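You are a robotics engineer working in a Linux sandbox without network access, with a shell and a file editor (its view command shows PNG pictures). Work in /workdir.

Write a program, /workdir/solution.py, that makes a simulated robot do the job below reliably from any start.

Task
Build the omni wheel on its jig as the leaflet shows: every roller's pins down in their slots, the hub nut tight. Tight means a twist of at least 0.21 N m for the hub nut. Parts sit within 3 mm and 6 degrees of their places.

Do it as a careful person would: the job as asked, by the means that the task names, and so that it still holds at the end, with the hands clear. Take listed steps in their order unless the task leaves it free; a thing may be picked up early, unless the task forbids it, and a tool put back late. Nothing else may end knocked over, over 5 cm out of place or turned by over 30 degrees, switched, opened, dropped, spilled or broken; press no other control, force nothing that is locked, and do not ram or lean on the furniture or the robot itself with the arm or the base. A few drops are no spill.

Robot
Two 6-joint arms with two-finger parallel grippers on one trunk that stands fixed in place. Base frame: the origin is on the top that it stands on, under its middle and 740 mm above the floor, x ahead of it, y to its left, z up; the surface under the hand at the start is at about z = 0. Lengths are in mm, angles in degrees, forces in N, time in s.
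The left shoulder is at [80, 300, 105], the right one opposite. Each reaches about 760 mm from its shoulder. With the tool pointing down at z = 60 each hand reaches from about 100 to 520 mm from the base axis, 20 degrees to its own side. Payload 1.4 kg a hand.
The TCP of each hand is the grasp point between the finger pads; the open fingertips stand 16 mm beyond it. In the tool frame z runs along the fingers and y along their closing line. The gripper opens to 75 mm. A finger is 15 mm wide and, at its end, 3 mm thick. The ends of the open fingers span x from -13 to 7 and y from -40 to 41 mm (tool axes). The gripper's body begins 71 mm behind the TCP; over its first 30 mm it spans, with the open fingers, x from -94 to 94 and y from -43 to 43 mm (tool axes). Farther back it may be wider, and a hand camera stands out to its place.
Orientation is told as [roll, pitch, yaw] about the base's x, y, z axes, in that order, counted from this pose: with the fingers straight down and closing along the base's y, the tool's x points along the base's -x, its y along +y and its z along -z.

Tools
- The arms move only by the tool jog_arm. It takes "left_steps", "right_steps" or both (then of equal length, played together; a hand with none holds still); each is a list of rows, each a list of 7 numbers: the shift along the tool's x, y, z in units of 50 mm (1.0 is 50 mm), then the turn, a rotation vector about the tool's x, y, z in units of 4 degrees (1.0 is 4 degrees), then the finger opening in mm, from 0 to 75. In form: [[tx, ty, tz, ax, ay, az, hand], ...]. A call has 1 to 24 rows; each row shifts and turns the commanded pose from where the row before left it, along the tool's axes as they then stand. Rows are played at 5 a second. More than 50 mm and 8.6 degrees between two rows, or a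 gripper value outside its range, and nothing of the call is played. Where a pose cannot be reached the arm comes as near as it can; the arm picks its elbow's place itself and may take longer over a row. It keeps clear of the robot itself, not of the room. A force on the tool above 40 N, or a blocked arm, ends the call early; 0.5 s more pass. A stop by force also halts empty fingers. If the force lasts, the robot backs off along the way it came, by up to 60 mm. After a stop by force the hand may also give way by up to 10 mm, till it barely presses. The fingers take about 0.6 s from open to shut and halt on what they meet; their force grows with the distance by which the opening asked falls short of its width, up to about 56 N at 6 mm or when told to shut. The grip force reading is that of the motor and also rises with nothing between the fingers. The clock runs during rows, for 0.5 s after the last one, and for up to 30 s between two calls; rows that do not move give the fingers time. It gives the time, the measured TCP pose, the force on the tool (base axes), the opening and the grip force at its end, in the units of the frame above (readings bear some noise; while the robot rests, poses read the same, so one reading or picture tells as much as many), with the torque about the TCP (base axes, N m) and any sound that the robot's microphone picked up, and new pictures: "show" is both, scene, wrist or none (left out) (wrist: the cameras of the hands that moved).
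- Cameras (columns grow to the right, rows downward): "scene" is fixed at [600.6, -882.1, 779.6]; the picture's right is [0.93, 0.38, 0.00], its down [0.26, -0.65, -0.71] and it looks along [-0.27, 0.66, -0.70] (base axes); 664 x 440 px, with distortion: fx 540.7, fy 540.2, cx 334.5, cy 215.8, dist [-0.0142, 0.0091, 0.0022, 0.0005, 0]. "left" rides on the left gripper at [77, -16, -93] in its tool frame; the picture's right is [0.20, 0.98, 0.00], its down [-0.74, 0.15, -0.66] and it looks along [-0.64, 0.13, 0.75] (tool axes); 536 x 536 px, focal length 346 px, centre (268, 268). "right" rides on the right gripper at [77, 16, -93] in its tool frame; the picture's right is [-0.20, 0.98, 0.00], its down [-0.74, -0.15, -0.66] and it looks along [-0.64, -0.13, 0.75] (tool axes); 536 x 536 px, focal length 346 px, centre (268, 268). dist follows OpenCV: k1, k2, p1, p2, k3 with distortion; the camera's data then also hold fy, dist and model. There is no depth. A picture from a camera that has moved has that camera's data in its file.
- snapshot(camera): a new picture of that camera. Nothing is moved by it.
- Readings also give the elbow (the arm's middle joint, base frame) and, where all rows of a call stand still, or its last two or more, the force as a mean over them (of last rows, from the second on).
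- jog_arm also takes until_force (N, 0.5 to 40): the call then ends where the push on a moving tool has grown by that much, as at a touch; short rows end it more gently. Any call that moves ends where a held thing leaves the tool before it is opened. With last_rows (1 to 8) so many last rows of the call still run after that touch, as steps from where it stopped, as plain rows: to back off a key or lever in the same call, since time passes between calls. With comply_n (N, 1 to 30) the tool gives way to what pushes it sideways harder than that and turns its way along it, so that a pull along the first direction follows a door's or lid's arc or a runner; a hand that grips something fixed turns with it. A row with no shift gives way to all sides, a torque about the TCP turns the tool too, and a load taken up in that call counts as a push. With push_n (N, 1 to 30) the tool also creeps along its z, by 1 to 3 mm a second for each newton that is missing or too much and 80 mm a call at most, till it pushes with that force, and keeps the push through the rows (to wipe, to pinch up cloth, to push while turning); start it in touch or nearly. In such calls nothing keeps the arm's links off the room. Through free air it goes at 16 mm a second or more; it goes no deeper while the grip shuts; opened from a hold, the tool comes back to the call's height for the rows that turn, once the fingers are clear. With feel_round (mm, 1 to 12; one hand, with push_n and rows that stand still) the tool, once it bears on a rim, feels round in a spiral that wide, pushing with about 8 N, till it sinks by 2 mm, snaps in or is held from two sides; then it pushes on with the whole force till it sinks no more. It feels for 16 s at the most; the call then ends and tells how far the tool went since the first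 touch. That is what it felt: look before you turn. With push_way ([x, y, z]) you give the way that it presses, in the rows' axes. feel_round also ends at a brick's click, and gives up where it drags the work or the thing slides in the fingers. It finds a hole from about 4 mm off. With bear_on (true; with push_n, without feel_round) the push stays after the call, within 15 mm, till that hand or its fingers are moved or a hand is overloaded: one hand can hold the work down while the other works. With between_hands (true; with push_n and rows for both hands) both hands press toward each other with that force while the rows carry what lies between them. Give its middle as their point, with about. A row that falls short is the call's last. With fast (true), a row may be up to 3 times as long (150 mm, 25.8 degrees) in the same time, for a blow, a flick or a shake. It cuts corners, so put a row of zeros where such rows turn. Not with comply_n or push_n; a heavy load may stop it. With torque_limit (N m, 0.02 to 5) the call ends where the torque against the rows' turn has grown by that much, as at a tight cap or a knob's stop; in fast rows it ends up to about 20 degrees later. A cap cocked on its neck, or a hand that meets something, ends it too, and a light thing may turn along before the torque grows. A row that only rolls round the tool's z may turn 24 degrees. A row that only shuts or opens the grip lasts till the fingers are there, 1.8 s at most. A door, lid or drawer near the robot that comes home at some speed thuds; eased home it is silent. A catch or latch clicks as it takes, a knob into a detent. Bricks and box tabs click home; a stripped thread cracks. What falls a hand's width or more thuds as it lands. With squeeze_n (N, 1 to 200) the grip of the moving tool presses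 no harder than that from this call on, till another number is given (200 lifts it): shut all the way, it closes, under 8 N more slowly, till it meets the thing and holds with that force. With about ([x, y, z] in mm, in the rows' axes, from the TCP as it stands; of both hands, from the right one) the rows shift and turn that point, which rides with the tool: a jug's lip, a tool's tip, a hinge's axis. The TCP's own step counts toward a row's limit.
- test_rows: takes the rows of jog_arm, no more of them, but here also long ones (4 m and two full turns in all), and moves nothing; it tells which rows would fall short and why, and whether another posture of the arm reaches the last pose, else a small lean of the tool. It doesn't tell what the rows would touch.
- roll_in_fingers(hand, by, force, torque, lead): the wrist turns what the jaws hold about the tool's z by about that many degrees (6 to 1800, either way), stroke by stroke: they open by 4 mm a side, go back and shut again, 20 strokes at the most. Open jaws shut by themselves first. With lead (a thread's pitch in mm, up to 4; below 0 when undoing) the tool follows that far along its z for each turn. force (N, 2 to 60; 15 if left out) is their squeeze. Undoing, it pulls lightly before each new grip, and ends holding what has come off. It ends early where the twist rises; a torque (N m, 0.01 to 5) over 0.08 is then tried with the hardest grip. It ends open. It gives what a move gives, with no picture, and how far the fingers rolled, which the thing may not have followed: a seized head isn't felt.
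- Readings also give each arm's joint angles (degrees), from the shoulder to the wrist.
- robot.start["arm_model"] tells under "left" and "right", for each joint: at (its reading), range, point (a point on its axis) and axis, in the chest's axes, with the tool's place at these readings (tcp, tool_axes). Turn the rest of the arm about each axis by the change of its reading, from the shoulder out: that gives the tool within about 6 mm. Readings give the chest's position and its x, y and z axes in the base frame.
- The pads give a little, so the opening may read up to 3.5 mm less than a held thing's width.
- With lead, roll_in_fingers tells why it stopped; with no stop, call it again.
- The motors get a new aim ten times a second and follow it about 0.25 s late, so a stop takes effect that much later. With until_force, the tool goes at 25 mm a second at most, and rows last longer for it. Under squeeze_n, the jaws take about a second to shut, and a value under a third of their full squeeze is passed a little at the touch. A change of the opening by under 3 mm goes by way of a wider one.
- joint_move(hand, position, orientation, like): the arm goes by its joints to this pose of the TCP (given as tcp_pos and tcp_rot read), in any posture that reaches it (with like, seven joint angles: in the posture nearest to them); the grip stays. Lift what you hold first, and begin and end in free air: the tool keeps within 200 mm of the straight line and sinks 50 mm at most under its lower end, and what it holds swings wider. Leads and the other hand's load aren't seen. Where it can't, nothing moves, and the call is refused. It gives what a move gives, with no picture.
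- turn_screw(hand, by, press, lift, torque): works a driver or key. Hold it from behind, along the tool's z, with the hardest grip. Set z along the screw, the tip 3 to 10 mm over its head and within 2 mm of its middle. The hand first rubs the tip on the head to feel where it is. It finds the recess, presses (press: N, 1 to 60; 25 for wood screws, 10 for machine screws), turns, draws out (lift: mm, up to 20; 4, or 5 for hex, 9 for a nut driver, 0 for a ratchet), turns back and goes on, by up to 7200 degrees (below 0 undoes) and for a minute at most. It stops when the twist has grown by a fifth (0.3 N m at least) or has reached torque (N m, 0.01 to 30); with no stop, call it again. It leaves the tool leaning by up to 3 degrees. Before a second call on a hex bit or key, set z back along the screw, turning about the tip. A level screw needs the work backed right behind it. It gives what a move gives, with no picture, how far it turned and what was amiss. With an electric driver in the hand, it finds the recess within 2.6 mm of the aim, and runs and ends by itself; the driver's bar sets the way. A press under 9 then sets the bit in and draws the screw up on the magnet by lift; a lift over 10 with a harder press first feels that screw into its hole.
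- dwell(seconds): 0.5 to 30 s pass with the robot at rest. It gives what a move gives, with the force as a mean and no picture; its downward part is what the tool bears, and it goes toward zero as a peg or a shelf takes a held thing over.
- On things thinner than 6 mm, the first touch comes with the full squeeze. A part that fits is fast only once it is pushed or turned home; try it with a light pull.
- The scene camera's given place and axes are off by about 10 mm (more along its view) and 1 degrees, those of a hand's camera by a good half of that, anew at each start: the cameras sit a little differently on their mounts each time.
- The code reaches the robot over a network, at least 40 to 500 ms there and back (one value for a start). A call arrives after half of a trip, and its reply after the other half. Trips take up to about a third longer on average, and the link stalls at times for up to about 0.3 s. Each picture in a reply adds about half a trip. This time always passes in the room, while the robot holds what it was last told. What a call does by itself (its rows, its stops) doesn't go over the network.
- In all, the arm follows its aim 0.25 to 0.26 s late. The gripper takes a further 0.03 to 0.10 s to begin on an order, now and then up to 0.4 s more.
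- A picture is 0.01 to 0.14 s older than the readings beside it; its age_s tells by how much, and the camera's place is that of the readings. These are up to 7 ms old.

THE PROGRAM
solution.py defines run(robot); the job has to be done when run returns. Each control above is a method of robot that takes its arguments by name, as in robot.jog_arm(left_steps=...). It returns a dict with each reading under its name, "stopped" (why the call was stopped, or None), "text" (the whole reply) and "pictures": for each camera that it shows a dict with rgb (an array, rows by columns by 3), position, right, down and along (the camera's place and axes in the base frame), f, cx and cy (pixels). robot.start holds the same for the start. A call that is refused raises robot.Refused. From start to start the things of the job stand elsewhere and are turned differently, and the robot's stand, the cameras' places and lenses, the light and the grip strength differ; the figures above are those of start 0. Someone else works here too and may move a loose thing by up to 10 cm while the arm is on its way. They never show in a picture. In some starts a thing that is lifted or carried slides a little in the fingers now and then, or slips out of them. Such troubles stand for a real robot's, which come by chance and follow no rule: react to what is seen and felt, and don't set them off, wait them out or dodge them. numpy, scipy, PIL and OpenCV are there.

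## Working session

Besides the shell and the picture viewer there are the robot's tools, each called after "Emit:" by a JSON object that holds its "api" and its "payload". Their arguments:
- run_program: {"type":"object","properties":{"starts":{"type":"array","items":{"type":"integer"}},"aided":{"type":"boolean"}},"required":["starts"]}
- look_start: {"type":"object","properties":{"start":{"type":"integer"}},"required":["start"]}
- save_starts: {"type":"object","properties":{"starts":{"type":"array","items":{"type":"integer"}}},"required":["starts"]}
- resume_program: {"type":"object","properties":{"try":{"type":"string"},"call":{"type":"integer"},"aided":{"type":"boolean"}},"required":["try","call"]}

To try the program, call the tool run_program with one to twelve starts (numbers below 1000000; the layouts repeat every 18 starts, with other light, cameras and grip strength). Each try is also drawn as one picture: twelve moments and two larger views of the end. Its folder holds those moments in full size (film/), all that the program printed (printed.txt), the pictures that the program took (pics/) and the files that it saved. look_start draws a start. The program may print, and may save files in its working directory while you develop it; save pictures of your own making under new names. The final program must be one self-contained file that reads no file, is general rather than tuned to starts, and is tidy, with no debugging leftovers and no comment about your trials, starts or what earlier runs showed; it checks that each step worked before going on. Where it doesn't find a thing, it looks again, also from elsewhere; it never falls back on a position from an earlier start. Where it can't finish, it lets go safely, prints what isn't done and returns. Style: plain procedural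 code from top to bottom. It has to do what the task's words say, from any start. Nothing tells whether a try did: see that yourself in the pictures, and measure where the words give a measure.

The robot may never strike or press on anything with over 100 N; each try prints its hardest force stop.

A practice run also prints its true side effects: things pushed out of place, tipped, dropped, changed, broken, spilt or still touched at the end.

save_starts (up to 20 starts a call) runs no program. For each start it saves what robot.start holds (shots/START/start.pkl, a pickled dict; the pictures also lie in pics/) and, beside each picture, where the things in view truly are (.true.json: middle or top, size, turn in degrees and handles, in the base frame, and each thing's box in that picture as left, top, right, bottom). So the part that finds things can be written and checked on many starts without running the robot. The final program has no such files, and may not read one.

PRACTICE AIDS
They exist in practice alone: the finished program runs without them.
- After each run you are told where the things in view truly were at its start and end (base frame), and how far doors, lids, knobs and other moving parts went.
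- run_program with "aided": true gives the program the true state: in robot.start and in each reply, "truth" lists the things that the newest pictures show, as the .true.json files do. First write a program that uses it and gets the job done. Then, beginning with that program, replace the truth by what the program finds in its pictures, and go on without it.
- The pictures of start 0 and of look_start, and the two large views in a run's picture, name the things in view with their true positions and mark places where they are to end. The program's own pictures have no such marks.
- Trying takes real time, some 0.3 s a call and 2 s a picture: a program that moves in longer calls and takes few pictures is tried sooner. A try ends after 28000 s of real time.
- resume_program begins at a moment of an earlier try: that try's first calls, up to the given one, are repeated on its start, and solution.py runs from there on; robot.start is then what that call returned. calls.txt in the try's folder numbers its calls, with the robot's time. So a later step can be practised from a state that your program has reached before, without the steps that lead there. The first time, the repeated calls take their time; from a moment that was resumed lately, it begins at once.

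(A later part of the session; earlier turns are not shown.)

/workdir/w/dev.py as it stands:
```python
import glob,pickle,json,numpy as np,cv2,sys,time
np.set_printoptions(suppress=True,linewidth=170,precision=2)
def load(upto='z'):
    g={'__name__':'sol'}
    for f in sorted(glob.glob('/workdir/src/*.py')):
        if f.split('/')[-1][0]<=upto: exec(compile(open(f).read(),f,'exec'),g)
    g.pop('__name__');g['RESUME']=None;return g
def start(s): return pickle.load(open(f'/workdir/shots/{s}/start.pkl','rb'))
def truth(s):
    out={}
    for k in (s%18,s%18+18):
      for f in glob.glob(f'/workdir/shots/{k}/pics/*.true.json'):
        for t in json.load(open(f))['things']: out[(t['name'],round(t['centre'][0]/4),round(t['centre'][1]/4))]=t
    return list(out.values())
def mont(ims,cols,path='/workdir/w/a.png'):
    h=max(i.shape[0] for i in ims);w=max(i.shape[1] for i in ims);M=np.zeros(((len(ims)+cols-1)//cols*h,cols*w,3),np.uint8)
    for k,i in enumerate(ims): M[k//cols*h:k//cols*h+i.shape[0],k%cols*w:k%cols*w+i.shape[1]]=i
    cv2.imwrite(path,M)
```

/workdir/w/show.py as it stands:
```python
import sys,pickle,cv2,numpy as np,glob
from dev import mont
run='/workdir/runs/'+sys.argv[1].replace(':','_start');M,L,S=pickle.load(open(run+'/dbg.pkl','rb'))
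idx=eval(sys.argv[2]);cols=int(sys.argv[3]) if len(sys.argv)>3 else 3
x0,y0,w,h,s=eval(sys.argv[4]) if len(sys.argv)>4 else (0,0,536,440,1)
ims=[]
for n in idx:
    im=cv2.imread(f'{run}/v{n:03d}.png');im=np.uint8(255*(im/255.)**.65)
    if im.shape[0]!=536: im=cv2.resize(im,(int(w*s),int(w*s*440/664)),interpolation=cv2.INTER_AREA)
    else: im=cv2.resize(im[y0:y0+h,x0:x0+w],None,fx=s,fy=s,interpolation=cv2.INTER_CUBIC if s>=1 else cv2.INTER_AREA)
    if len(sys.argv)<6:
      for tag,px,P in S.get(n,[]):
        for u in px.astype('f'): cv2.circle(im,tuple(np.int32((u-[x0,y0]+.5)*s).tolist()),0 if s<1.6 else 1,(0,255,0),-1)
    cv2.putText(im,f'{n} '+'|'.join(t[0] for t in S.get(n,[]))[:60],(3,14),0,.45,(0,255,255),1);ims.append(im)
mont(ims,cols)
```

```bash
cd /workdir/w; python3 st1.py 022; grep -n "nut" ../runs/022_start74/log.txt | head -40; tail -60 ../runs/022_start74/log.txt | cut -c1-220
```

```text
72 looks [5, 5, 4, 17, 5, 8, 7, 5, 4, 6, 9, 7, 4] p145:RELAY
73 looks [7, 7, 6, 7, 5, 9, 7, 6, 4, 5, 6, 6, 9] p71:RELAY p134held[ 2.5 -3.2 -1.3] p142:STRAY
74 looks [7, 6, 6, 6, 9, 7, 4, 9, 5, 8, 5, 8, 0] p72:RELAY p130slid[ 2.1 -0.6 -2.4] p160:left the p160:PUT ASIDE p197:TROUBLE
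75 looks [6, 5, 8, 4, 7, 8, 5, 9, 5, 4, 4, 6, 4] p68:RELAY
77 looks [4, 19, 5, 7, 4, 7, 5, 5, 4, 6, 6, 6, 3] p82:pulled p84:RELAY p95:left the p95:PUT ASIDE p102:RELAY p149slid[ 2.3 -0.3 -0.2] p173:no way p173:no way p173:no way p173:no way p173:no way p173:no way p179:PUT ASIDE
79 looks [5, 28, 5, 9, 4, 8, 6, 4, 7, 4, 7, 8, 7] p149:STRAY
80 looks [6, 5, 5, 6, 6, 7, 5, 6, 5, 5, 6, 5, 7]
83 looks [6, 5, 4, 7, 5, 7, 5, 7, 9, 4, 5, 6, 5] p17:not where p65:STRAY p99moved11
85 looks [5, 5, 5, 5, 4, 8, 4, 5, 5, 5, 5, 7, 6] p85held[ 0.4  3.4 -0.3] p92:not where p122:RELAY
86 looks [7, 4, 4, 5, 5, 7, 6, 7, 7, 5, 4, 7, 9] p94slid[ 1.7  0.4 -2.1] p117:not where p130:left the p130:PUT ASIDE p139held[-0.4 -4.8 -0.6] p150:left the p150:not held
87 looks [6, 6, 9, 8, 6, 9, 7, 9, 7, 4, 6, 9, 9] p160:pulled
88 looks [6, 5, 5, 9, 5, 7, 5, 6, 4, 4, 5, 7, 9] p67:STRAY p144:pulled
286: 668.4 c381 p155 CHECKPOINT nut cpu 42
289: 678.1 c384 p156 PLAN nut 9.33 [ 343.3 -169.2    1.2] 0
292: 687.8 c388 p158 take nut [ -5.0   2.8 -46.8   0.1   0.2  -0.3] at [ 344.0 -171.5   -2.0] [-0.0 -0.0  1.0]
293: 690.4 c390 p159 take nut [-1.0 -0.8 -5.6  0.2  0.7  0.1] at [ 343.9 -170.7   -1.8] [-0.0 -0.0  1.0]
302: 721.9 c406 p164 STRAYS nut []
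303: 721.9 c406 p164 CHECKPOINT nut cpu 44
308: 740.9 c413 p167 STRAYS nut []
310: 745.9 c415 p168 STRAYS nut []
312: 749.8 c417 p169 STRAYS nut []
314: 755.1 c419 p170 STRAYS nut []
357:    print(f'The wheel is built; the nut took a twist of {build(robot):.2f} N m.')
360:    if not any(add_part(robot, 'nut') for _ in range(4)):
363:    if not any(add_part(robot, 'nut') for _ in range(4)):
371:RuntimeError: no loose nut was found
 755.1 c419 p170 park left [100.0 -18.0 110.0  78.0   0.0  80.0] True
 758.3 c420 p170 park right [ 20.0 -18.0 110.0  78.0   0.0 -80.0] True
 761.8 c422 p171 travel left [-16.0  22.0  75.0  83.0   0.0 -46.0] 3
 767.8 c424 p172 travel left [-65.0   0.0 104.0  84.0  -0.0   1.0] 1
 772.2 c426 p173 travel left [ -24.0   35.0   57.0   80.0    1.0 -101.0] 1
 777.9 c428 p174 travel left [ 15.0 -31.0 126.0  78.0   3.0 -86.0] 2
 782.0 c430 p175 travel left [-44.0  -4.0 107.0  69.0   2.0 -96.0] 1
 785.4 c432 p176 travel left [   7.0   21.0   79.0   73.0    1.0 -100.0] 3
 789.7 c434 p177 travel left [ 29.0  -1.0 104.0  69.0   2.0 -97.0] 1
 792.6 c436 p178 park left [ 90.0 -18.0 110.0  78.0   0.0 -80.0] True
 796.1 c437 p178 travel right [ 46.0   7.0  96.0  69.0   1.0 -99.0] 1
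 798.8 c439 p179 park right [ 20.0 -18.0 110.0  78.0   0.0 -80.0] True
 801.9 c440 p179 travel left [  -6.0   42.0   49.0   73.0    2.0 -102.0] 1
 808.4 c443 p180 park left [ 90.0 -18.0 110.0  78.0   0.0 -80.0] True
 815.1 c445 p180 park left [-20.0 -28.0  90.0  68.0   0.0   0.0] True
 822.5 c447 p180 travel right [  84.0   11.0  100.0   22.0    1.0 -107.0] 1
 827.0 c449 p181 park right [ 20.0 -18.0 110.0  78.0   0.0 -80.0] True
 831.7 c450 p181 travel right [ 24.0  -1.0 103.0  78.0   0.0 -79.0] 1
 833.8 c452 p182 travel right [ 83.0  -3.0 105.0  78.0   0.0 -29.0] 1
 837.1 c454 p183 park right [ 20.0 -18.0 110.0  78.0   0.0   0.0] True
 841.4 c455 p183 travel left [  18.0   47.0   40.0   77.0    2.0 -102.0] 1
 846.7 c457 p184 travel left [ 59.0  -9.0 111.0  70.0   2.0 -95.0] 1
 850.6 c459 p185 travel left [  35.0   25.0   75.0   64.0    2.0 -101.0] 1
 853.6 c461 p186 travel left [   6.0   48.0   50.0   51.0    3.0 -103.0] 1
 857.1 c463 p187 park left [ 90.0 -18.0 110.0  78.0   0.0 -80.0] True
 864.0 c465 p187 travel right [ 30.0  -6.0 108.0  78.0   0.0   0.0] 1
 866.0 c467 p188 park right [ 20.0 -18.0 110.0  78.0   0.0   0.0] True
 868.3 c468 p188 travel left [  -1.0   48.0   57.0   35.0    4.0 -103.0] 1
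 875.4 c471 p189 park left [ 90.0 -18.0 110.0  78.0   0.0 -80.0] True
 882.8 c473 p189 travel right [131.0  10.0  91.0  79.0  -0.0  15.0] 2
 887.9 c475 p190 park right [ 20.0 -18.0 110.0  78.0   0.0   0.0] True
 898.4 c477 p190 travel left [  53.0   32.0   61.0   78.0    1.0 -101.0] 1
 901.7 c479 p191 travel left [-115.0  -33.0  129.0   68.0    6.0  -87.0] 2
 911.5 c482 p192 park left [ 90.0 -18.0 110.0  78.0   0.0 -80.0] True
 919.3 c484 p192 travel right [-53.0 -36.0 127.0  81.0  -3.0  64.0] 2
 926.0 c487 p193 park right [-120.0  -18.0  110.0   78.0    0.0   80.0] True
 931.1 c488 p193 travel left [  25.0   53.0   48.0   40.0    4.0 -104.0] 1
 936.4 c490 p194 travel left [  38.0   49.0   48.0   52.0    3.0 -103.0] 1
 939.1 c492 p195 travel left [  52.0   43.0   59.0   47.0    3.0 -103.0] 1
 941.9 c494 p196 travel left [-145.0   20.0   79.0   73.0   -1.0   99.0] 4
 958.2 c498 p197 TROUBLE Traceback (most recent call last):
  File "solution.py", line 2068, in run
    print(f'The wheel is built; the nut took a twist of {build(robot):.2f} N m.')
                                                         ~~~~~^^^^^^^
  File "solution.py", line 2048, in build
    if not any(add_part(robot, 'nut') for _ in range(4)):
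           ~~~^^^^^^^^^^^^^^^^^^^^^^^^^^^^^^^^^^^^^^^^^^
  File "solution.py", line 2048, in <genexpr>
    if not any(add_part(robot, 'nut') for _ in range(4)):
               ~~~~~~~~^^^^^^^^^^^^^^
  File "solution.py", line 1903, in add_part
    fetched = fetch(robot, kind, [PLACES[kind]])
  File "solution.py", line 1739, in fetch
    things = find_loose(robot, kind)
  File "solution.py", line 1344, in find_loose
    raise RuntimeError(f'no loose {kind} was found')
RuntimeError: no loose nut was found

 958.2 c498 p197 park left [ 60.0 -18.0 110.0  78.0   0.0  80.0] True
 968.6 c500 p197 CHECKPOINT end cpu 48
```

View /workdir/runs/022_start74/film.png

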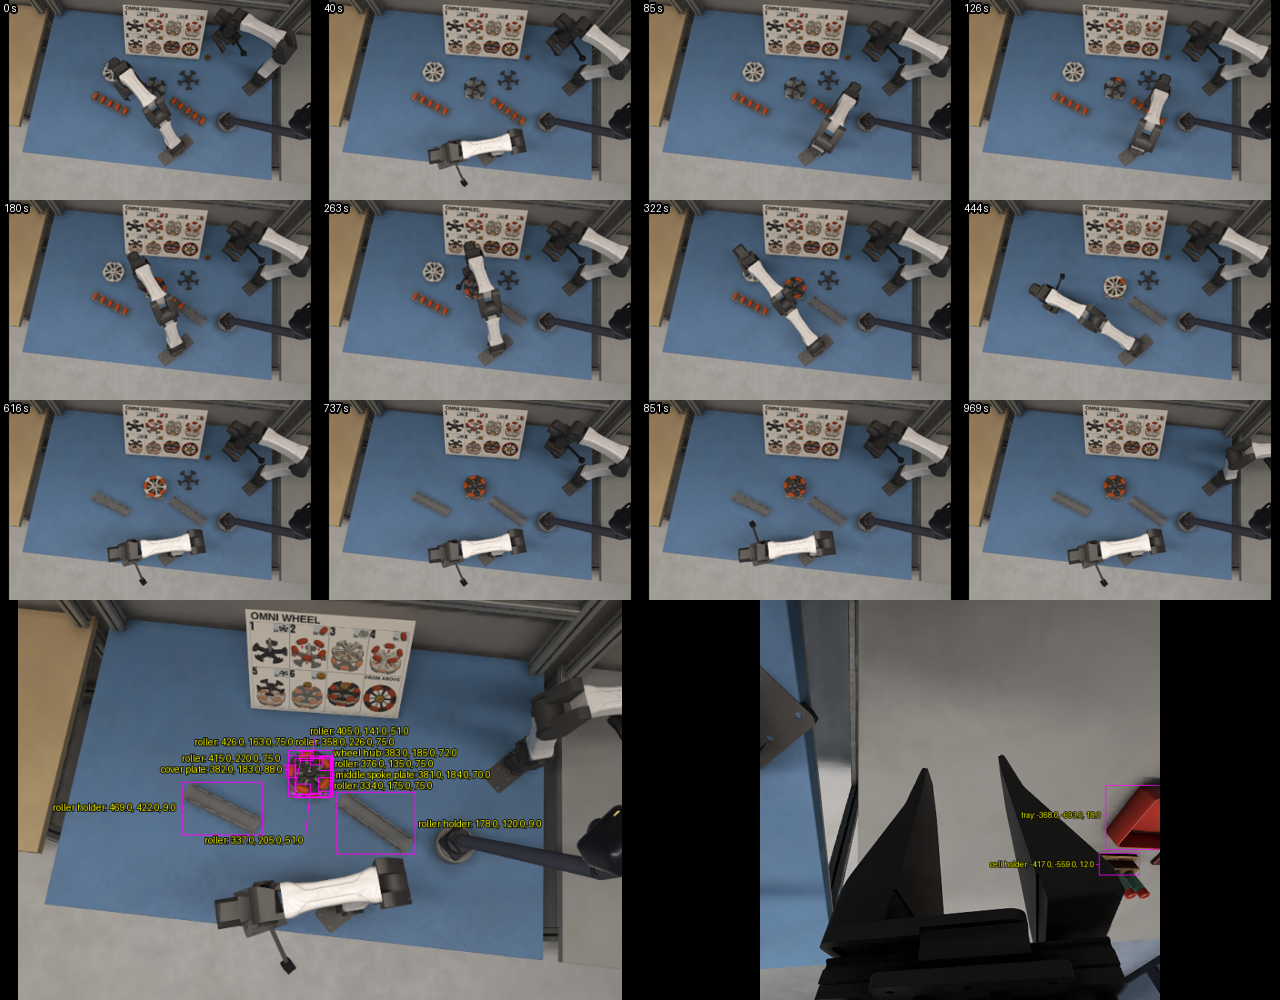

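```bash
cd /workdir; cat src/e_look.py
```

```text
# ---------------------------------------------------------------- looking

def look(robot, hand):
    return hand_view(robot.snapshot(camera=hand)['pictures'][hand], hand)


def look_at(robot, hand, point, distance=210, roll=None):
    """Brings a hand's camera over a point and gives its view, or None."""
    park(robot, OTHER[hand])
    eye = ARM[hand]['eye']
    ray = eye[:3, :3] @ unit(np.array([0, -0.42, 1]))
    spin, tilt, far = grid(np.arange(-108, 109, 18), np.arange(-24, 65, 8), distance * np.array([1, 1.25, 1.6]))
    turns = turn(2, azimuth(hand, point)) @ turn(1, -tilt) @ DOWN @ turn(2, spin)
    postures = posture_for(hand, shift(*point) @ turns @ shift(*-(eye[:3, 3] + ray * far[:, None]).T))
    cost = np.degrees(np.arccos(-(turns[:, :3, :3] @ ray)[:, 2])) + 40 * (far / distance - 1)
    cost += 0.1 * np.abs(postures - posture_now(hand)).max(1) if roll is None else 0.6 * np.abs(spin - roll)
    order = np.argsort(cost)
    order = order[slack(hand, postures[order]) > 4][:150]
    if len(order):
        body, fingers = gaps(hand, postures[order], 75, obstacles(hand))
        free = (np.minimum(body, fingers).min(1) > 22) & (fingers[:, 0] > (45 if WORLD['wheel'] is not None else 59))
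        for k in order[free][:6]:
            if not behind((tool_at(hand, postures[k]) @ eye)[:3, 3], np.array([point], float), room_solids())[0]:
                if travel(robot, hand, postures[k]):
                    return look(robot, hand)
    return None


def nearer_hands(point):
    return sorted(HANDS, key=lambda hand: abs(np.linalg.norm(np.subtract(point[:2], BASE[hand])) - 300))


def fit_shape(view, kind, guess, screens=()):
    """Pose of the hub, a plate or the nut near a guess, or None."""
    outline, best = shape_outline(view, kind, screens), (0.6, None)
    sigma = [10, 10, 10, 3, 3, 0.1 if kind == 'nut' else 6]
    for reach, yaws, spans in ((12, (0,), (4, 2, 2)), (36, (-4, 0, 4), (6, 4, 2, 2)), (60, (-8, -3, 3, 8), (8, 6, 4, 2, 2))):
        start = slide(view, outline, guess, reach, (0,) if kind == 'nut' else yaws)
        pose, share = fit(view, view['tones'], outline, guess, sigma, spans, start)
        count = len(drawn(view, pose, outline)[0])
        brass = sample(view['brass'], project(view, carry(pose, np.vstack([at_height(ring(9, 8), z) for z in (6, 14)])))).mean()
        if share > best[0] and (count > 40 and brass > 0.2 if kind == 'nut' else count > 120):
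            best = share, pose
        if best[0] > 0.8:
            break
    sketch(view, pose if best[1] is None else best[1], outline, f'{kind} {share:.2f} {count} r{reach} ' + ('NONE' if best[1] is None else f'{best[0]:.2f}'))  #DBG
    return best[1]


def fit_roller(view, guess, sigma, spans, bare=False):
    """Pose of a roller near a guess, and how well it fits. It is first drawn in by its colour, over these spans."""
    outline = roller_outline(view, bare)
    rough, _ = fit(view, view['warmth'], outline, guess, sigma, spans)
    pose, share = fit(view, view['tones'], outline, guess, sigma, (3, 2, 2), rough)
    orange = sample(view['orange'], project(view, carry(pose, np.outer(np.arange(-8, 9, 2), [1, 0, 0])))).mean()
    return pose, share * min(len(drawn(view, pose, outline)[0]) / 40, 1) * min(2 * orange, 1)


def or_propped(view, pose, share):
    """A lying roller's fit or, if that is poor, a better one with one of its ends propped up."""
    pitches = (-36, -18, 18, 36) if 0.2 < share < 0.8 else ()
    fits = [fit_roller(view, pose @ turn(1, pitch), [8, 8, 6, 0.1, 10, 10], (12, 8, 5, 3)) for pitch in pitches]
    return max([(pose, share)] + [found for found in fits if found[1] > share + 0.12], key=lambda found: found[1])


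def see_wheel(view, screens=()):
    """Measures the wheel in a view. Gives its pose, or None."""
    place = PLACES[WORLD['stage']]
    pose = fit_shape(view, WORLD['stage'], WORLD['wheel'] @ place, screens)
    if pose is None:
        return None
    WORLD['last seen'], WORLD['seen by'] = pose @ inverse(place), view['hand']
    WORLD['wheel'] = level(WORLD['last seen'] @ shift(0, 0, JIG_TOP), 0)
    return WORLD['last seen']


def on_wheel(pose):
    return WORLD['wheel'] is not None and apart(pose, WORLD['wheel']) < RIM + 8


def fit_lying_roller(view, places):
    """Pose of a roller that lies, turned any way, at one of these places; or None."""
    fits = [fit_roller(view, place @ turn(2, yaw), [8, 8, 6, 0.1, 15 if on_wheel(place) else 0.3, 30], (12, 8, 5, 3))
            for place in places for yaw in range(0, 180, 36)]
    pose, share = or_propped(view, *max(fits, key=lambda f: f[1]))
    sketch(view, pose, roller_outline(view), f'r{share:.2f}')  #DBG
    return pose if share > 0.7 else None


def scan(view, kinds):
    """Renews the list of loose things of these kinds from a view; the fixed camera's are only hints."""
    eye, sure = view['pose'][:3, 3], view['hand'] is not None
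    centre, reach = (ray_to(view, (268, 130), 0), 220) if sure else ((380, 0), 620)
    for kind in kinds:
        found = []
        if kind in ('middle', 'cover'):
            places = [pose for _, pose in find_plates(view, kind, centre, reach) if not on_wheel(pose)][:2]
            places = [fit_shape(view, kind, pose) if sure else pose for pose in places]
            found = [pose for pose in places if pose is not None][:1]
        for place in find_blobs(view, kind) if kind in ('roller', 'nut') else []:
            part_of_wheel = WORLD['seated'] and behind(eye, place[None, :3, 3], [post(WORLD['wheel'], RIM + 4, 38, 90)])[0]
            if part_of_wheel or (sure and np.linalg.norm(place[:3, 3] - eye) > 420):
                continue
            if sure and kind == 'nut':
                place = fit_shape(view, kind, level(place, 0))
            elif sure:
                place = fit_lying_roller(view, [place])
            if place is not None and -14 < place[2, 3] < 32:
                found.append(place if sure else level(place, IN_HOLDER * (kind == 'roller')))
        merge(view, kind, found)


def in_row(roller, pose):
    """Whether a place is in the same holder as a roller."""
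    return (np.abs((inverse(roller) @ pose)[:2, 3]) < [8, 200]).all()


def merge(view, kind, found):
    """Puts what a view showed of one kind in place of what was known of it there."""
    sure, kept = view['hand'] is not None, []
    for thing in WORLD['loose']:
        if thing['kind'] == kind and not (thing['sure'] and on_wheel(thing['pose'])):
            near = [pose for pose in found if apart(pose, thing['pose']) < (22 if kind == 'roller' else 35)]
            if near and thing['sure'] and not sure:
                found = [pose for pose in found if pose is not near[0]]
            else:
                points = at_height(ring(20, 6) + thing['pose'][:2, 3], 14)
                close = not sure or np.linalg.norm(points[0] - view['pose'][:3, 3]) < 330
                if near or (found and sure and kind != 'roller') or (close and in_sight(view, points).all()):
                    continue
        kept.append(thing)
    WORLD['loose'] = kept + [{'kind': kind, 'pose': pose, 'sure': sure, 'failed': 0} for pose in found]
    if sure and kind == 'roller':
        for pose in found:
            others = [cradle for cradle in WORLD['cradles'] if apart(cradle, pose) > 38]
            if len(others) < len(WORLD['cradles']) or any(40 < apart(pose, other) < 52 and in_row(pose, other) for other in found):
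                WORLD['cradles'] = others + [level(pose, 0)]


def survey(robot, kinds, elsewhere=False):
    """Parks the arms and looks over the bench with the fixed camera."""
    for hand in HANDS:
        park(robot, hand, elsewhere=elsewhere)
    view = WORLD['scene'] = scene_view(robot.snapshot(camera='scene')['pictures']['scene'])
    scan(view, kinds)
    return view


def sweep_spots(view):
    """Points that cover the bench, first those that the fixed camera cannot see and those near the middle."""
    x, y = grid(np.arange(-540, 541, 180), np.arange(-520, 0, 160))
    spots = carry(WORLD['leaflet'], np.c_[x, y + 0, np.full(len(x), 15)])
    spots = np.vstack([spots, carry(WORLD['leaflet'], np.array([[x, 50, 15] for x in (-500, -320, 320, 500)], float))])
    hidden = np.array([1 - in_sight(view, at_height(ring(55, 12) + spot[:2], 30)).mean() for spot in spots])
    cost = np.linalg.norm(spots - carry(WORLD['leaflet'], np.array([[0, -200, 15.0]])), axis=1) - 250 * hidden
    reach = np.min([np.linalg.norm(spots[:, :2] - BASE[hand], axis=1) for hand in HANDS], 0)
    return [spots[k] for k in np.argsort(cost) if 120 < reach[k] < 780]


def find_wheel(robot):
    """Finds the hub on its jig, first with the fixed camera, else with the hands' cameras."""
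    scene = survey(robot, ())
    WORLD['leaflet'] = find_leaflet(scene)[1]
    hints = [pose for _, pose in find_plates(scene, 'hub', (380, 0), 620)]
    for spot in [pose[:3, 3] + [0, 0, 40] for pose in hints] + sweep_spots(scene):
        for hand in nearer_hands(spot):
            view = look_at(robot, hand, spot, 300)
            if view is not None:
                for _, place in find_plates(view, 'hub', spot, 220)[:2]:
                    pose = fit_shape(view, 'hub', place)
                    if pose is not None and abs(pose[2, 3]) < 25:
                        WORLD['wheel'] = level(pose, 0)
                        calibrate(robot, hand, 30)
                        if hints and apart(hints[0], WORLD['wheel']) < 70:
                            rays = [[pose[:3, 3] + [0, 0, 45] - WORLD['camera']] for pose in (WORLD['wheel'], hints[0])]
                            fix = Rotation.align_vectors(*rays)[0].as_rotvec(degrees=True)
                            WORLD['scene_fix'] = shift(*WORLD['camera']) @ from_step(np.r_[0, 0, 0, fix]) @ shift(*-WORLD['camera'])
                            scene['pose'] = WORLD['scene_fix'] @ scene['pose']
                            WORLD['leaflet'] = find_leaflet(scene)[1]
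                        scan(scene, ('roller', 'middle', 'cover', 'nut'))
                        return calibrate(robot, OTHER[hand], 4)
                break
    raise RuntimeError('the hub was not found')


def calibrate(robot, hand, doubt):
    """Learns how far the arm is from its readings, by looking at the wheel, whose place is known within so many mm."""
    arm, wheel, sights = ARM[hand], WORLD['wheel'], []
    first = np.copysign(90, posture_now(hand)[5])
    for roll, distance in ((first, 260), (first, 170), (first / 3, 210), (-first / 3, 160), (-first, 190)):
        view = look_at(robot, hand, WORLD['wheel'][:3, 3] + [0, 0, HUB_FACE], distance, roll)
        if view is not None and follow_wheel(view):
            sights.append((arm['motors'], inverse(view['tool']) @ WORLD['last seen'] @ shift(0, 0, HUB_FACE)))

    def misses(x):
        arm['offset'] = x[:6].copy()
        arm['shift'] = (tool_at(hand, READY) - tool_at(hand, READY + x[:6]))[:3, 3] + x[6:9]
        WORLD['wheel'] = wheel @ shift(x[9], x[10], 0) @ turn(2, x[11])
        face = inverse(WORLD['wheel'] @ shift(0, 0, HUB_FACE))
        errors = [to_step(face @ tool_at(hand, true_posture(hand, motors)) @ seen) / [1, 1, 1, 0.4, 0.4, 0.4] for motors, seen in sights]
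        return np.concatenate(errors + [x / [0.4, 0.4, 0.6, 4, 3, 4, 1.5, 1.5, 1.5, doubt, doubt, doubt / 4]])

    misses(least_squares(misses, np.zeros(12), loss='soft_l1', f_scale=2).x)
    log('calib', hand, len(sights), arm['offset'], arm['shift'], to_step(WORLD['wheel']))  #DBG


def prepare(robot, hand):
    """Makes sure that the wheel's place is as this hand's own camera sees it."""
    if WORLD['seen by'] != hand:
        view = look_at(robot, hand, WORLD['wheel'][:3, 3] + [0, 0, HUB_FACE], 190)
        if view is not None:
            follow_wheel(view)
    park(robot, OTHER[hand])


def views_of_wheel(robot):
    """Views of the wheel from above, one after the other, from several sides."""
    point = WORLD['wheel'][:3, 3] + [0, 0, HUB_FACE + 10]
    hand = WORLD['seen by'] or nearer_hands(point)[0]
    for distance, roll in ((190, None), (230, 0), (290, 60), (290, -60)):
        view = look_at(robot, hand, point, distance, roll)
        if view is not None:
            yield view


def follow_wheel(view):
    """Measures the wheel in a view, also if it has been shifted. Tells whether it could."""
    stage, before = WORLD['stage'], WORLD['wheel']
    if see_wheel(view) is not None:
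        return True
    for pose in find_on_top(view, stage, before[:3, 3], PLACES[stage][2, 3], 130):
        turns = pose @ inverse(PLACES[stage]) @ turn(2, np.arange(0, 360, 72))
        WORLD['wheel'] = min(turns, key=lambda wheel: abs(heading(inverse(before) @ wheel)))
        if see_wheel(view) is not None:
            return True
    WORLD['wheel'] = before
    return False


def roller_is_seated(view, slot):
    """Whether the view shows a roller with both its pins down in these slots."""
    place = WORLD['last seen'] @ slot
    pose, share = fit_roller(view, place, [0.6, 0.6, 5, 0.1, 6, 1.5], (8, 5, 3))
    miss = to_step(inverse(place) @ pose)
    sketch(view, pose, roller_outline(view), f's{share:.2f}')  #DBG
    log('SEATED', miss, share)  #DBG
    return share > 0.6 and miss[2] + 0.35 * abs(miss[4]) < 3 and abs(miss[1]) < 2


def find_strays(view, kind):
    """Poses of the rollers or the nut that lie on the wheel or under it without being in a place."""
    view['unexplained'] = np.ones_like(view['orange'])
    barrel = np.vstack([at_height(ring(BARREL + 1.5, 12), x) for x in (-BARREL_HALF - 1.5, BARREL_HALF + 1.5)])[:, ::-1]
    for layer, k in WORLD['seated'] if kind == 'roller' else []:
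        pixels = project(view, carry(WORLD['last seen'] @ seat(layer, k), barrel))
        cv2.fillConvexPoly(view['unexplained'], cv2.convexHull(np.int32(pixels)), 0)
    face, found = {'hub': HUB_FACE, 'middle': HUB_FACE + MIDDLE_FACE, 'cover': HUB_FACE + MIDDLE_FACE + 8}[WORLD['stage']], []
    for patch in patches(view, kind, face):
        pixel = project(view, patch[None, :3, 3])[0]
        places = [place for place in (shift(*ray_to(view, pixel, z)) for z in (face + 11, face - 3, 19, face + 27)) if on_wheel(place)]
        if places and kind == 'roller':
            found.append(fit_lying_roller(view, places))
        elif places:
            found.append(next((pose for pose in (fit_shape(view, kind, place @ shift(0, 0, -10)) for place in places) if pose is not None), None))
    return [pose for pose in found if pose is not None and on_wheel(pose)]


def list_strays(kind, poses):
    """Puts these in place of the loose things of a kind that were known to be on the wheel."""
    WORLD['loose'] = [t for t in WORLD['loose'] if t['kind'] != kind or not (t['sure'] and on_wheel(t['pose']))]
    WORLD['loose'] += [{'kind': kind, 'pose': pose, 'sure': True, 'failed': 0} for pose in poses]
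    log('STRAYS', kind, [to_step(inverse(WORLD['wheel']) @ pose) for pose in poses])  #DBG


def check_rollers(robot):
    """Looks which slots of the open layer hold a roller, and whether one lies about on the wheel."""
    layer, seated, seen = int(WORLD['stage'] == 'middle'), set(), 0
    expected = {place for place in WORLD['seated'] if place[0] == layer}
    for view in views_of_wheel(robot):
        if follow_wheel(view):
            seated |= {(layer, k) for k in range(5) if roller_is_seated(view, seat(layer, k))}
            WORLD['seated'] = [place for place in WORLD['seated'] if place[0] != layer] + sorted(seated)
            list_strays('roller', find_strays(view, 'roller'))
            seen += 1
            if expected <= seated or seen == 2:
                return
    if not seen:
        raise RuntimeError('the wheel cannot be seen')


def part_on_wheel(view, kind):
    """Pose of a plate or the nut that lies on the wheel, or None."""
    place = WORLD['last seen'] @ PLACES[kind]
    if kind == 'nut':
        see_wheel(view)
        pose = fit_shape(view, kind, WORLD['last seen'] @ PLACES[kind] @ shift(0, 0, THREAD_START))
        return pose if pose is not None else next(iter(find_strays(view, kind)), None)
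    for guess in [place] + find_on_top(view, kind, place[:3, 3], place[2, 3] + 7, 50):
        pose = fit_shape(view, kind, guess)
        if pose is not None and pose[2, 3] > place[2, 3] - 6:
            return pose
    return None


def is_in_place(kind, pose):
    """Whether a plate is down on its place, or the nut on the shaft."""
    if pose is None:
        return False
    miss = inverse(WORLD['last seen'] @ PLACES[kind]) @ pose
    log('IN PLACE', kind, to_step(miss))  #DBG
    if kind == 'nut':
        return apart(miss, np.eye(4)) < 4 and miss[2, 3] < THREAD_START + 5 and lean(miss) < 8
    return apart(miss, np.eye(4)) < 8 and miss[2, 3] < 2.2 and lean(miss) < 2 and abs((heading(miss) + 36) % 72 - 36) < 6


def check_part(robot, hand, kind):
    """Whether a plate or the nut is in its place. If it lies on the wheel otherwise, it is listed as loose."""
    pose = part_on_wheel(look(robot, hand), kind)
    for _, view in zip(range(0 if is_in_place(kind, pose) else 2), views_of_wheel(robot)):
        again = part_on_wheel(view, kind)
        pose = pose if again is None else again
        if again is not None:
            break
    list_strays(kind, [] if pose is None or is_in_place(kind, pose) else [pose])
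    return is_in_place(kind, pose)


def find_loose(robot, kind):
    """The loose things of a kind, each seen from close by. Searches if none is known."""
    def known():
        return [thing for thing in WORLD['loose'] if thing['kind'] == kind]

    def inspect(spot):
        for hand in nearer_hands(spot):
            view = look_at(robot, hand, spot, 230)
            if view is not None:
                return scan(view, (kind,))

    spots = None
    for attempt in range(40):
        while any(not thing['sure'] for thing in known()):
            hints = [thing for thing in known() if not thing['sure']]
            group = [thing['pose'][:3, 3] for thing in hints if apart(thing['pose'], hints[0]['pose']) < 200]
            inspect(np.mean(group, 0) if len(group) > 2 and not hints[0]['failed'] else group[0])
            hints[0]['failed'] += 1
            WORLD['loose'] = [thing for thing in WORLD['loose'] if thing['sure'] or thing['failed'] < 2]
        if known():
            return known()
        if attempt in (0, 2):
            spots = sweep_spots(survey(robot, (kind,), elsewhere=attempt == 2))
        elif attempt == 1 and kind in ('roller', 'nut'):
            for view in views_of_wheel(robot):
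                if follow_wheel(view):
                    list_strays(kind, find_strays(view, kind))
                if known():
                    break
        elif spots:
            inspect(spots.pop(0))
    raise RuntimeError(f'no loose {kind} was found')
```

```bash
cd /workdir/w; sed -n 284,316p ../runs/022_start74/log.txt | cut -c1-260; sed -n 386,408p ../runs/022_start74/calls.txt | cut -c1-330; python3 show.py 022:74 "[157,158,159,160,161,162]" 3
```

```text
 668.4 c381 p155 STRAYS cover []
 668.4 c381 p155 IN PLACE cover [ 0.7 -0.2  0.7 -0.0  0.0  0.3]
 668.4 c381 p155 CHECKPOINT nut cpu 42
 668.4 c381 p155 park left [ 60.0 -18.0 110.0  78.0   0.0  80.0] True
 673.7 c382 p155 travel right [ 10.0 -15.0 123.0  57.0  -4.0  96.0] 1
 678.1 c384 p156 PLAN nut 9.33 [ 343.3 -169.2    1.2] 0
 678.1 c384 p156 travel right [ 50.0  37.0  51.0  68.0  -2.0 102.0] 3
 682.8 c386 p157 travel right [ 25.0 -22.0 144.0  18.0   1.0   1.0] 3
 687.8 c388 p158 take nut [ -5.0   2.8 -46.8   0.1   0.2  -0.3] at [ 344.0 -171.5   -2.0] [-0.0 -0.0  1.0]
 690.4 c390 p159 take nut [-1.0 -0.8 -5.6  0.2  0.7  0.1] at [ 343.9 -170.7   -1.8] [-0.0 -0.0  1.0]
 697.7 c394 p159 take settled [ 1.2 -0.1  1.0 -0.1  0.8 -0.1] [ 24.4  -9.6 144.8   5.6   0.1   0.5]
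 701.8 c397 p160 held 29.10 [ 0.3 -0.1 -1.3 -0.6 -0.2 -0.0]
 701.8 c397 p160 travel right [56.0 48.0 38.0 54.0 -3.0 -2.0] 4
 707.7 c398 p160 SOUND heard thud
 707.7 c398 p160 STOP stopped in row 24 (right hand): the held thing left the tool; the commanded pose is now the measured one [] 4.50 [-1.1 -0.4 -1.8]
 707.7 c398 p160 PUT ASIDE False
 711.5 c402 p162 travel right [ 49.0  39.0  56.0  62.0  -3.0 101.0] 1
 717.0 c404 p163 travel right [57.0 44.0 35.0 69.0  0.0  0.0] 1
 721.9 c406 p164 STRAYS nut []
 721.9 c406 p164 CHECKPOINT nut cpu 44
 721.9 c406 p164 park right [ 20.0 -18.0 110.0  78.0   0.0   0.0] True
 726.0 c407 p164 travel left [-39.0  19.0  83.0  78.0  -0.0  63.0] 3
 731.1 c409 p165 park left [ 60.0 -18.0 110.0  78.0   0.0  80.0] True
 736.6 c411 p166 travel right [ 49.0  39.0  56.0  61.0  -3.0 101.0] 1
 740.9 c413 p167 STRAYS nut []
 740.9 c413 p167 travel right [57.0 44.0 35.0 69.0  0.0  0.0] 1
 745.9 c415 p168 STRAYS nut []
 745.9 c415 p168 travel right [52.0 26.0 58.0 64.0 -2.0 68.0] 1
 749.8 c417 p169 STRAYS nut []
 749.8 c417 p169 travel right [ 61.0  26.0  57.0  64.0   2.0 -50.0] 1
 755.1 c419 p170 STRAYS nut []
 755.1 c419 p170 park left [100.0 -18.0 110.0  78.0   0.0  80.0] True
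 758.3 c420 p170 park right [ 20.0 -18.0 110.0  78.0   0.0 -80.0] True
386 683.0 s snapshot
387 687.8 s jog_arm
388 688.0 s snapshot
389 690.4 s jog_arm
390 690.6 s snapshot
391 692.5 s jog_arm
392 694.3 s jog_arm
393 696.0 s jog_arm
394 697.7 s jog_arm
395 699.8 s jog_arm
396 701.8 s jog_arm
397 702.0 s snapshot
398 707.7 s jog_arm
399 709.4 s jog_arm
400 711.5 s jog_arm
401 711.8 s snapshot
402 712.1 s snapshot
403 717.0 s jog_arm
404 717.2 s snapshot
405 721.9 s jog_arm
406 722.1 s snapshot
407 726.0 s jog_arm
408 731.1 s jog_arm
```

View /workdir/w/a.png

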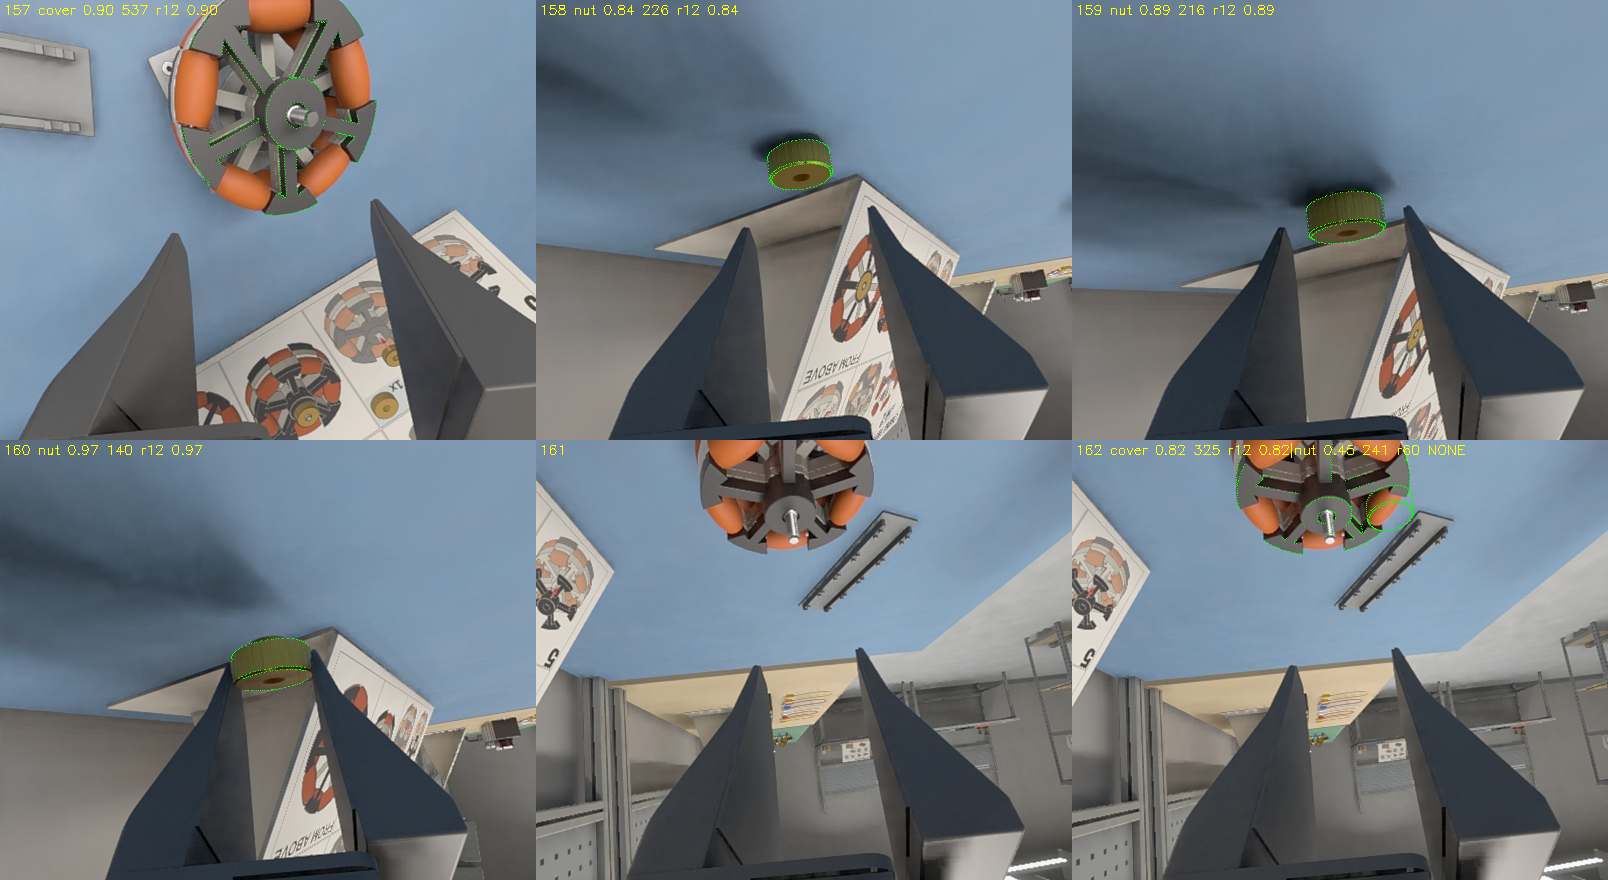

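```bash
cd /workdir/w; ls ../runs/022_start74 | head -30; ls ../runs/022_start74/film ../runs/022_start74/pics | head -40; cat ../runs/022_start74/printed.txt | tail -5; python3 show.py 022:74 "[163,164,165,171,172,173,174,175,176,177,178,179]" 4
```

```text
calls.txt
cp109.pkl
cp133.pkl
cp166.pkl
cp190.pkl
cp219.pkl
cp240.pkl
cp271.pkl
cp28.pkl
cp292.pkl
cp322.pkl
cp350.pkl
cp381.pkl
cp406.pkl
cp500.pkl
cp60.pkl
cp86.pkl
dbg.pkl
film
film.png
log.txt
pics
printed.txt
solution.py
v001.png
v002.png
v003.png
v004.png
v005.png
v006.png
../runs/022_start74/film:
00_0s.png
01_40s.png
02_85s.png
03_126s.png
04_180s.png
05_263s.png
06_322s.png
07_444s.png
08_616s.png
09_737s.png
10_851s.png
11_969s.png

../runs/022_start74/pics:
000_left.json
000_left.png
000_right.json
000_right.png
000_scene.json
000_scene.png
006_scene.json
006_scene.png
009_left.json
009_left.png
011_left.json
011_left.png
014_left.json
014_left.png
016_left.json
016_left.png
019_left.json
019_left.png
021_left.json
021_left.png
026_right.json
026_right.png
028_right.json
028_right.png
031_right.json
Not finished: no loose nut was found. Still to mount: 0 rollers and no plate; the nut is not tight.
```

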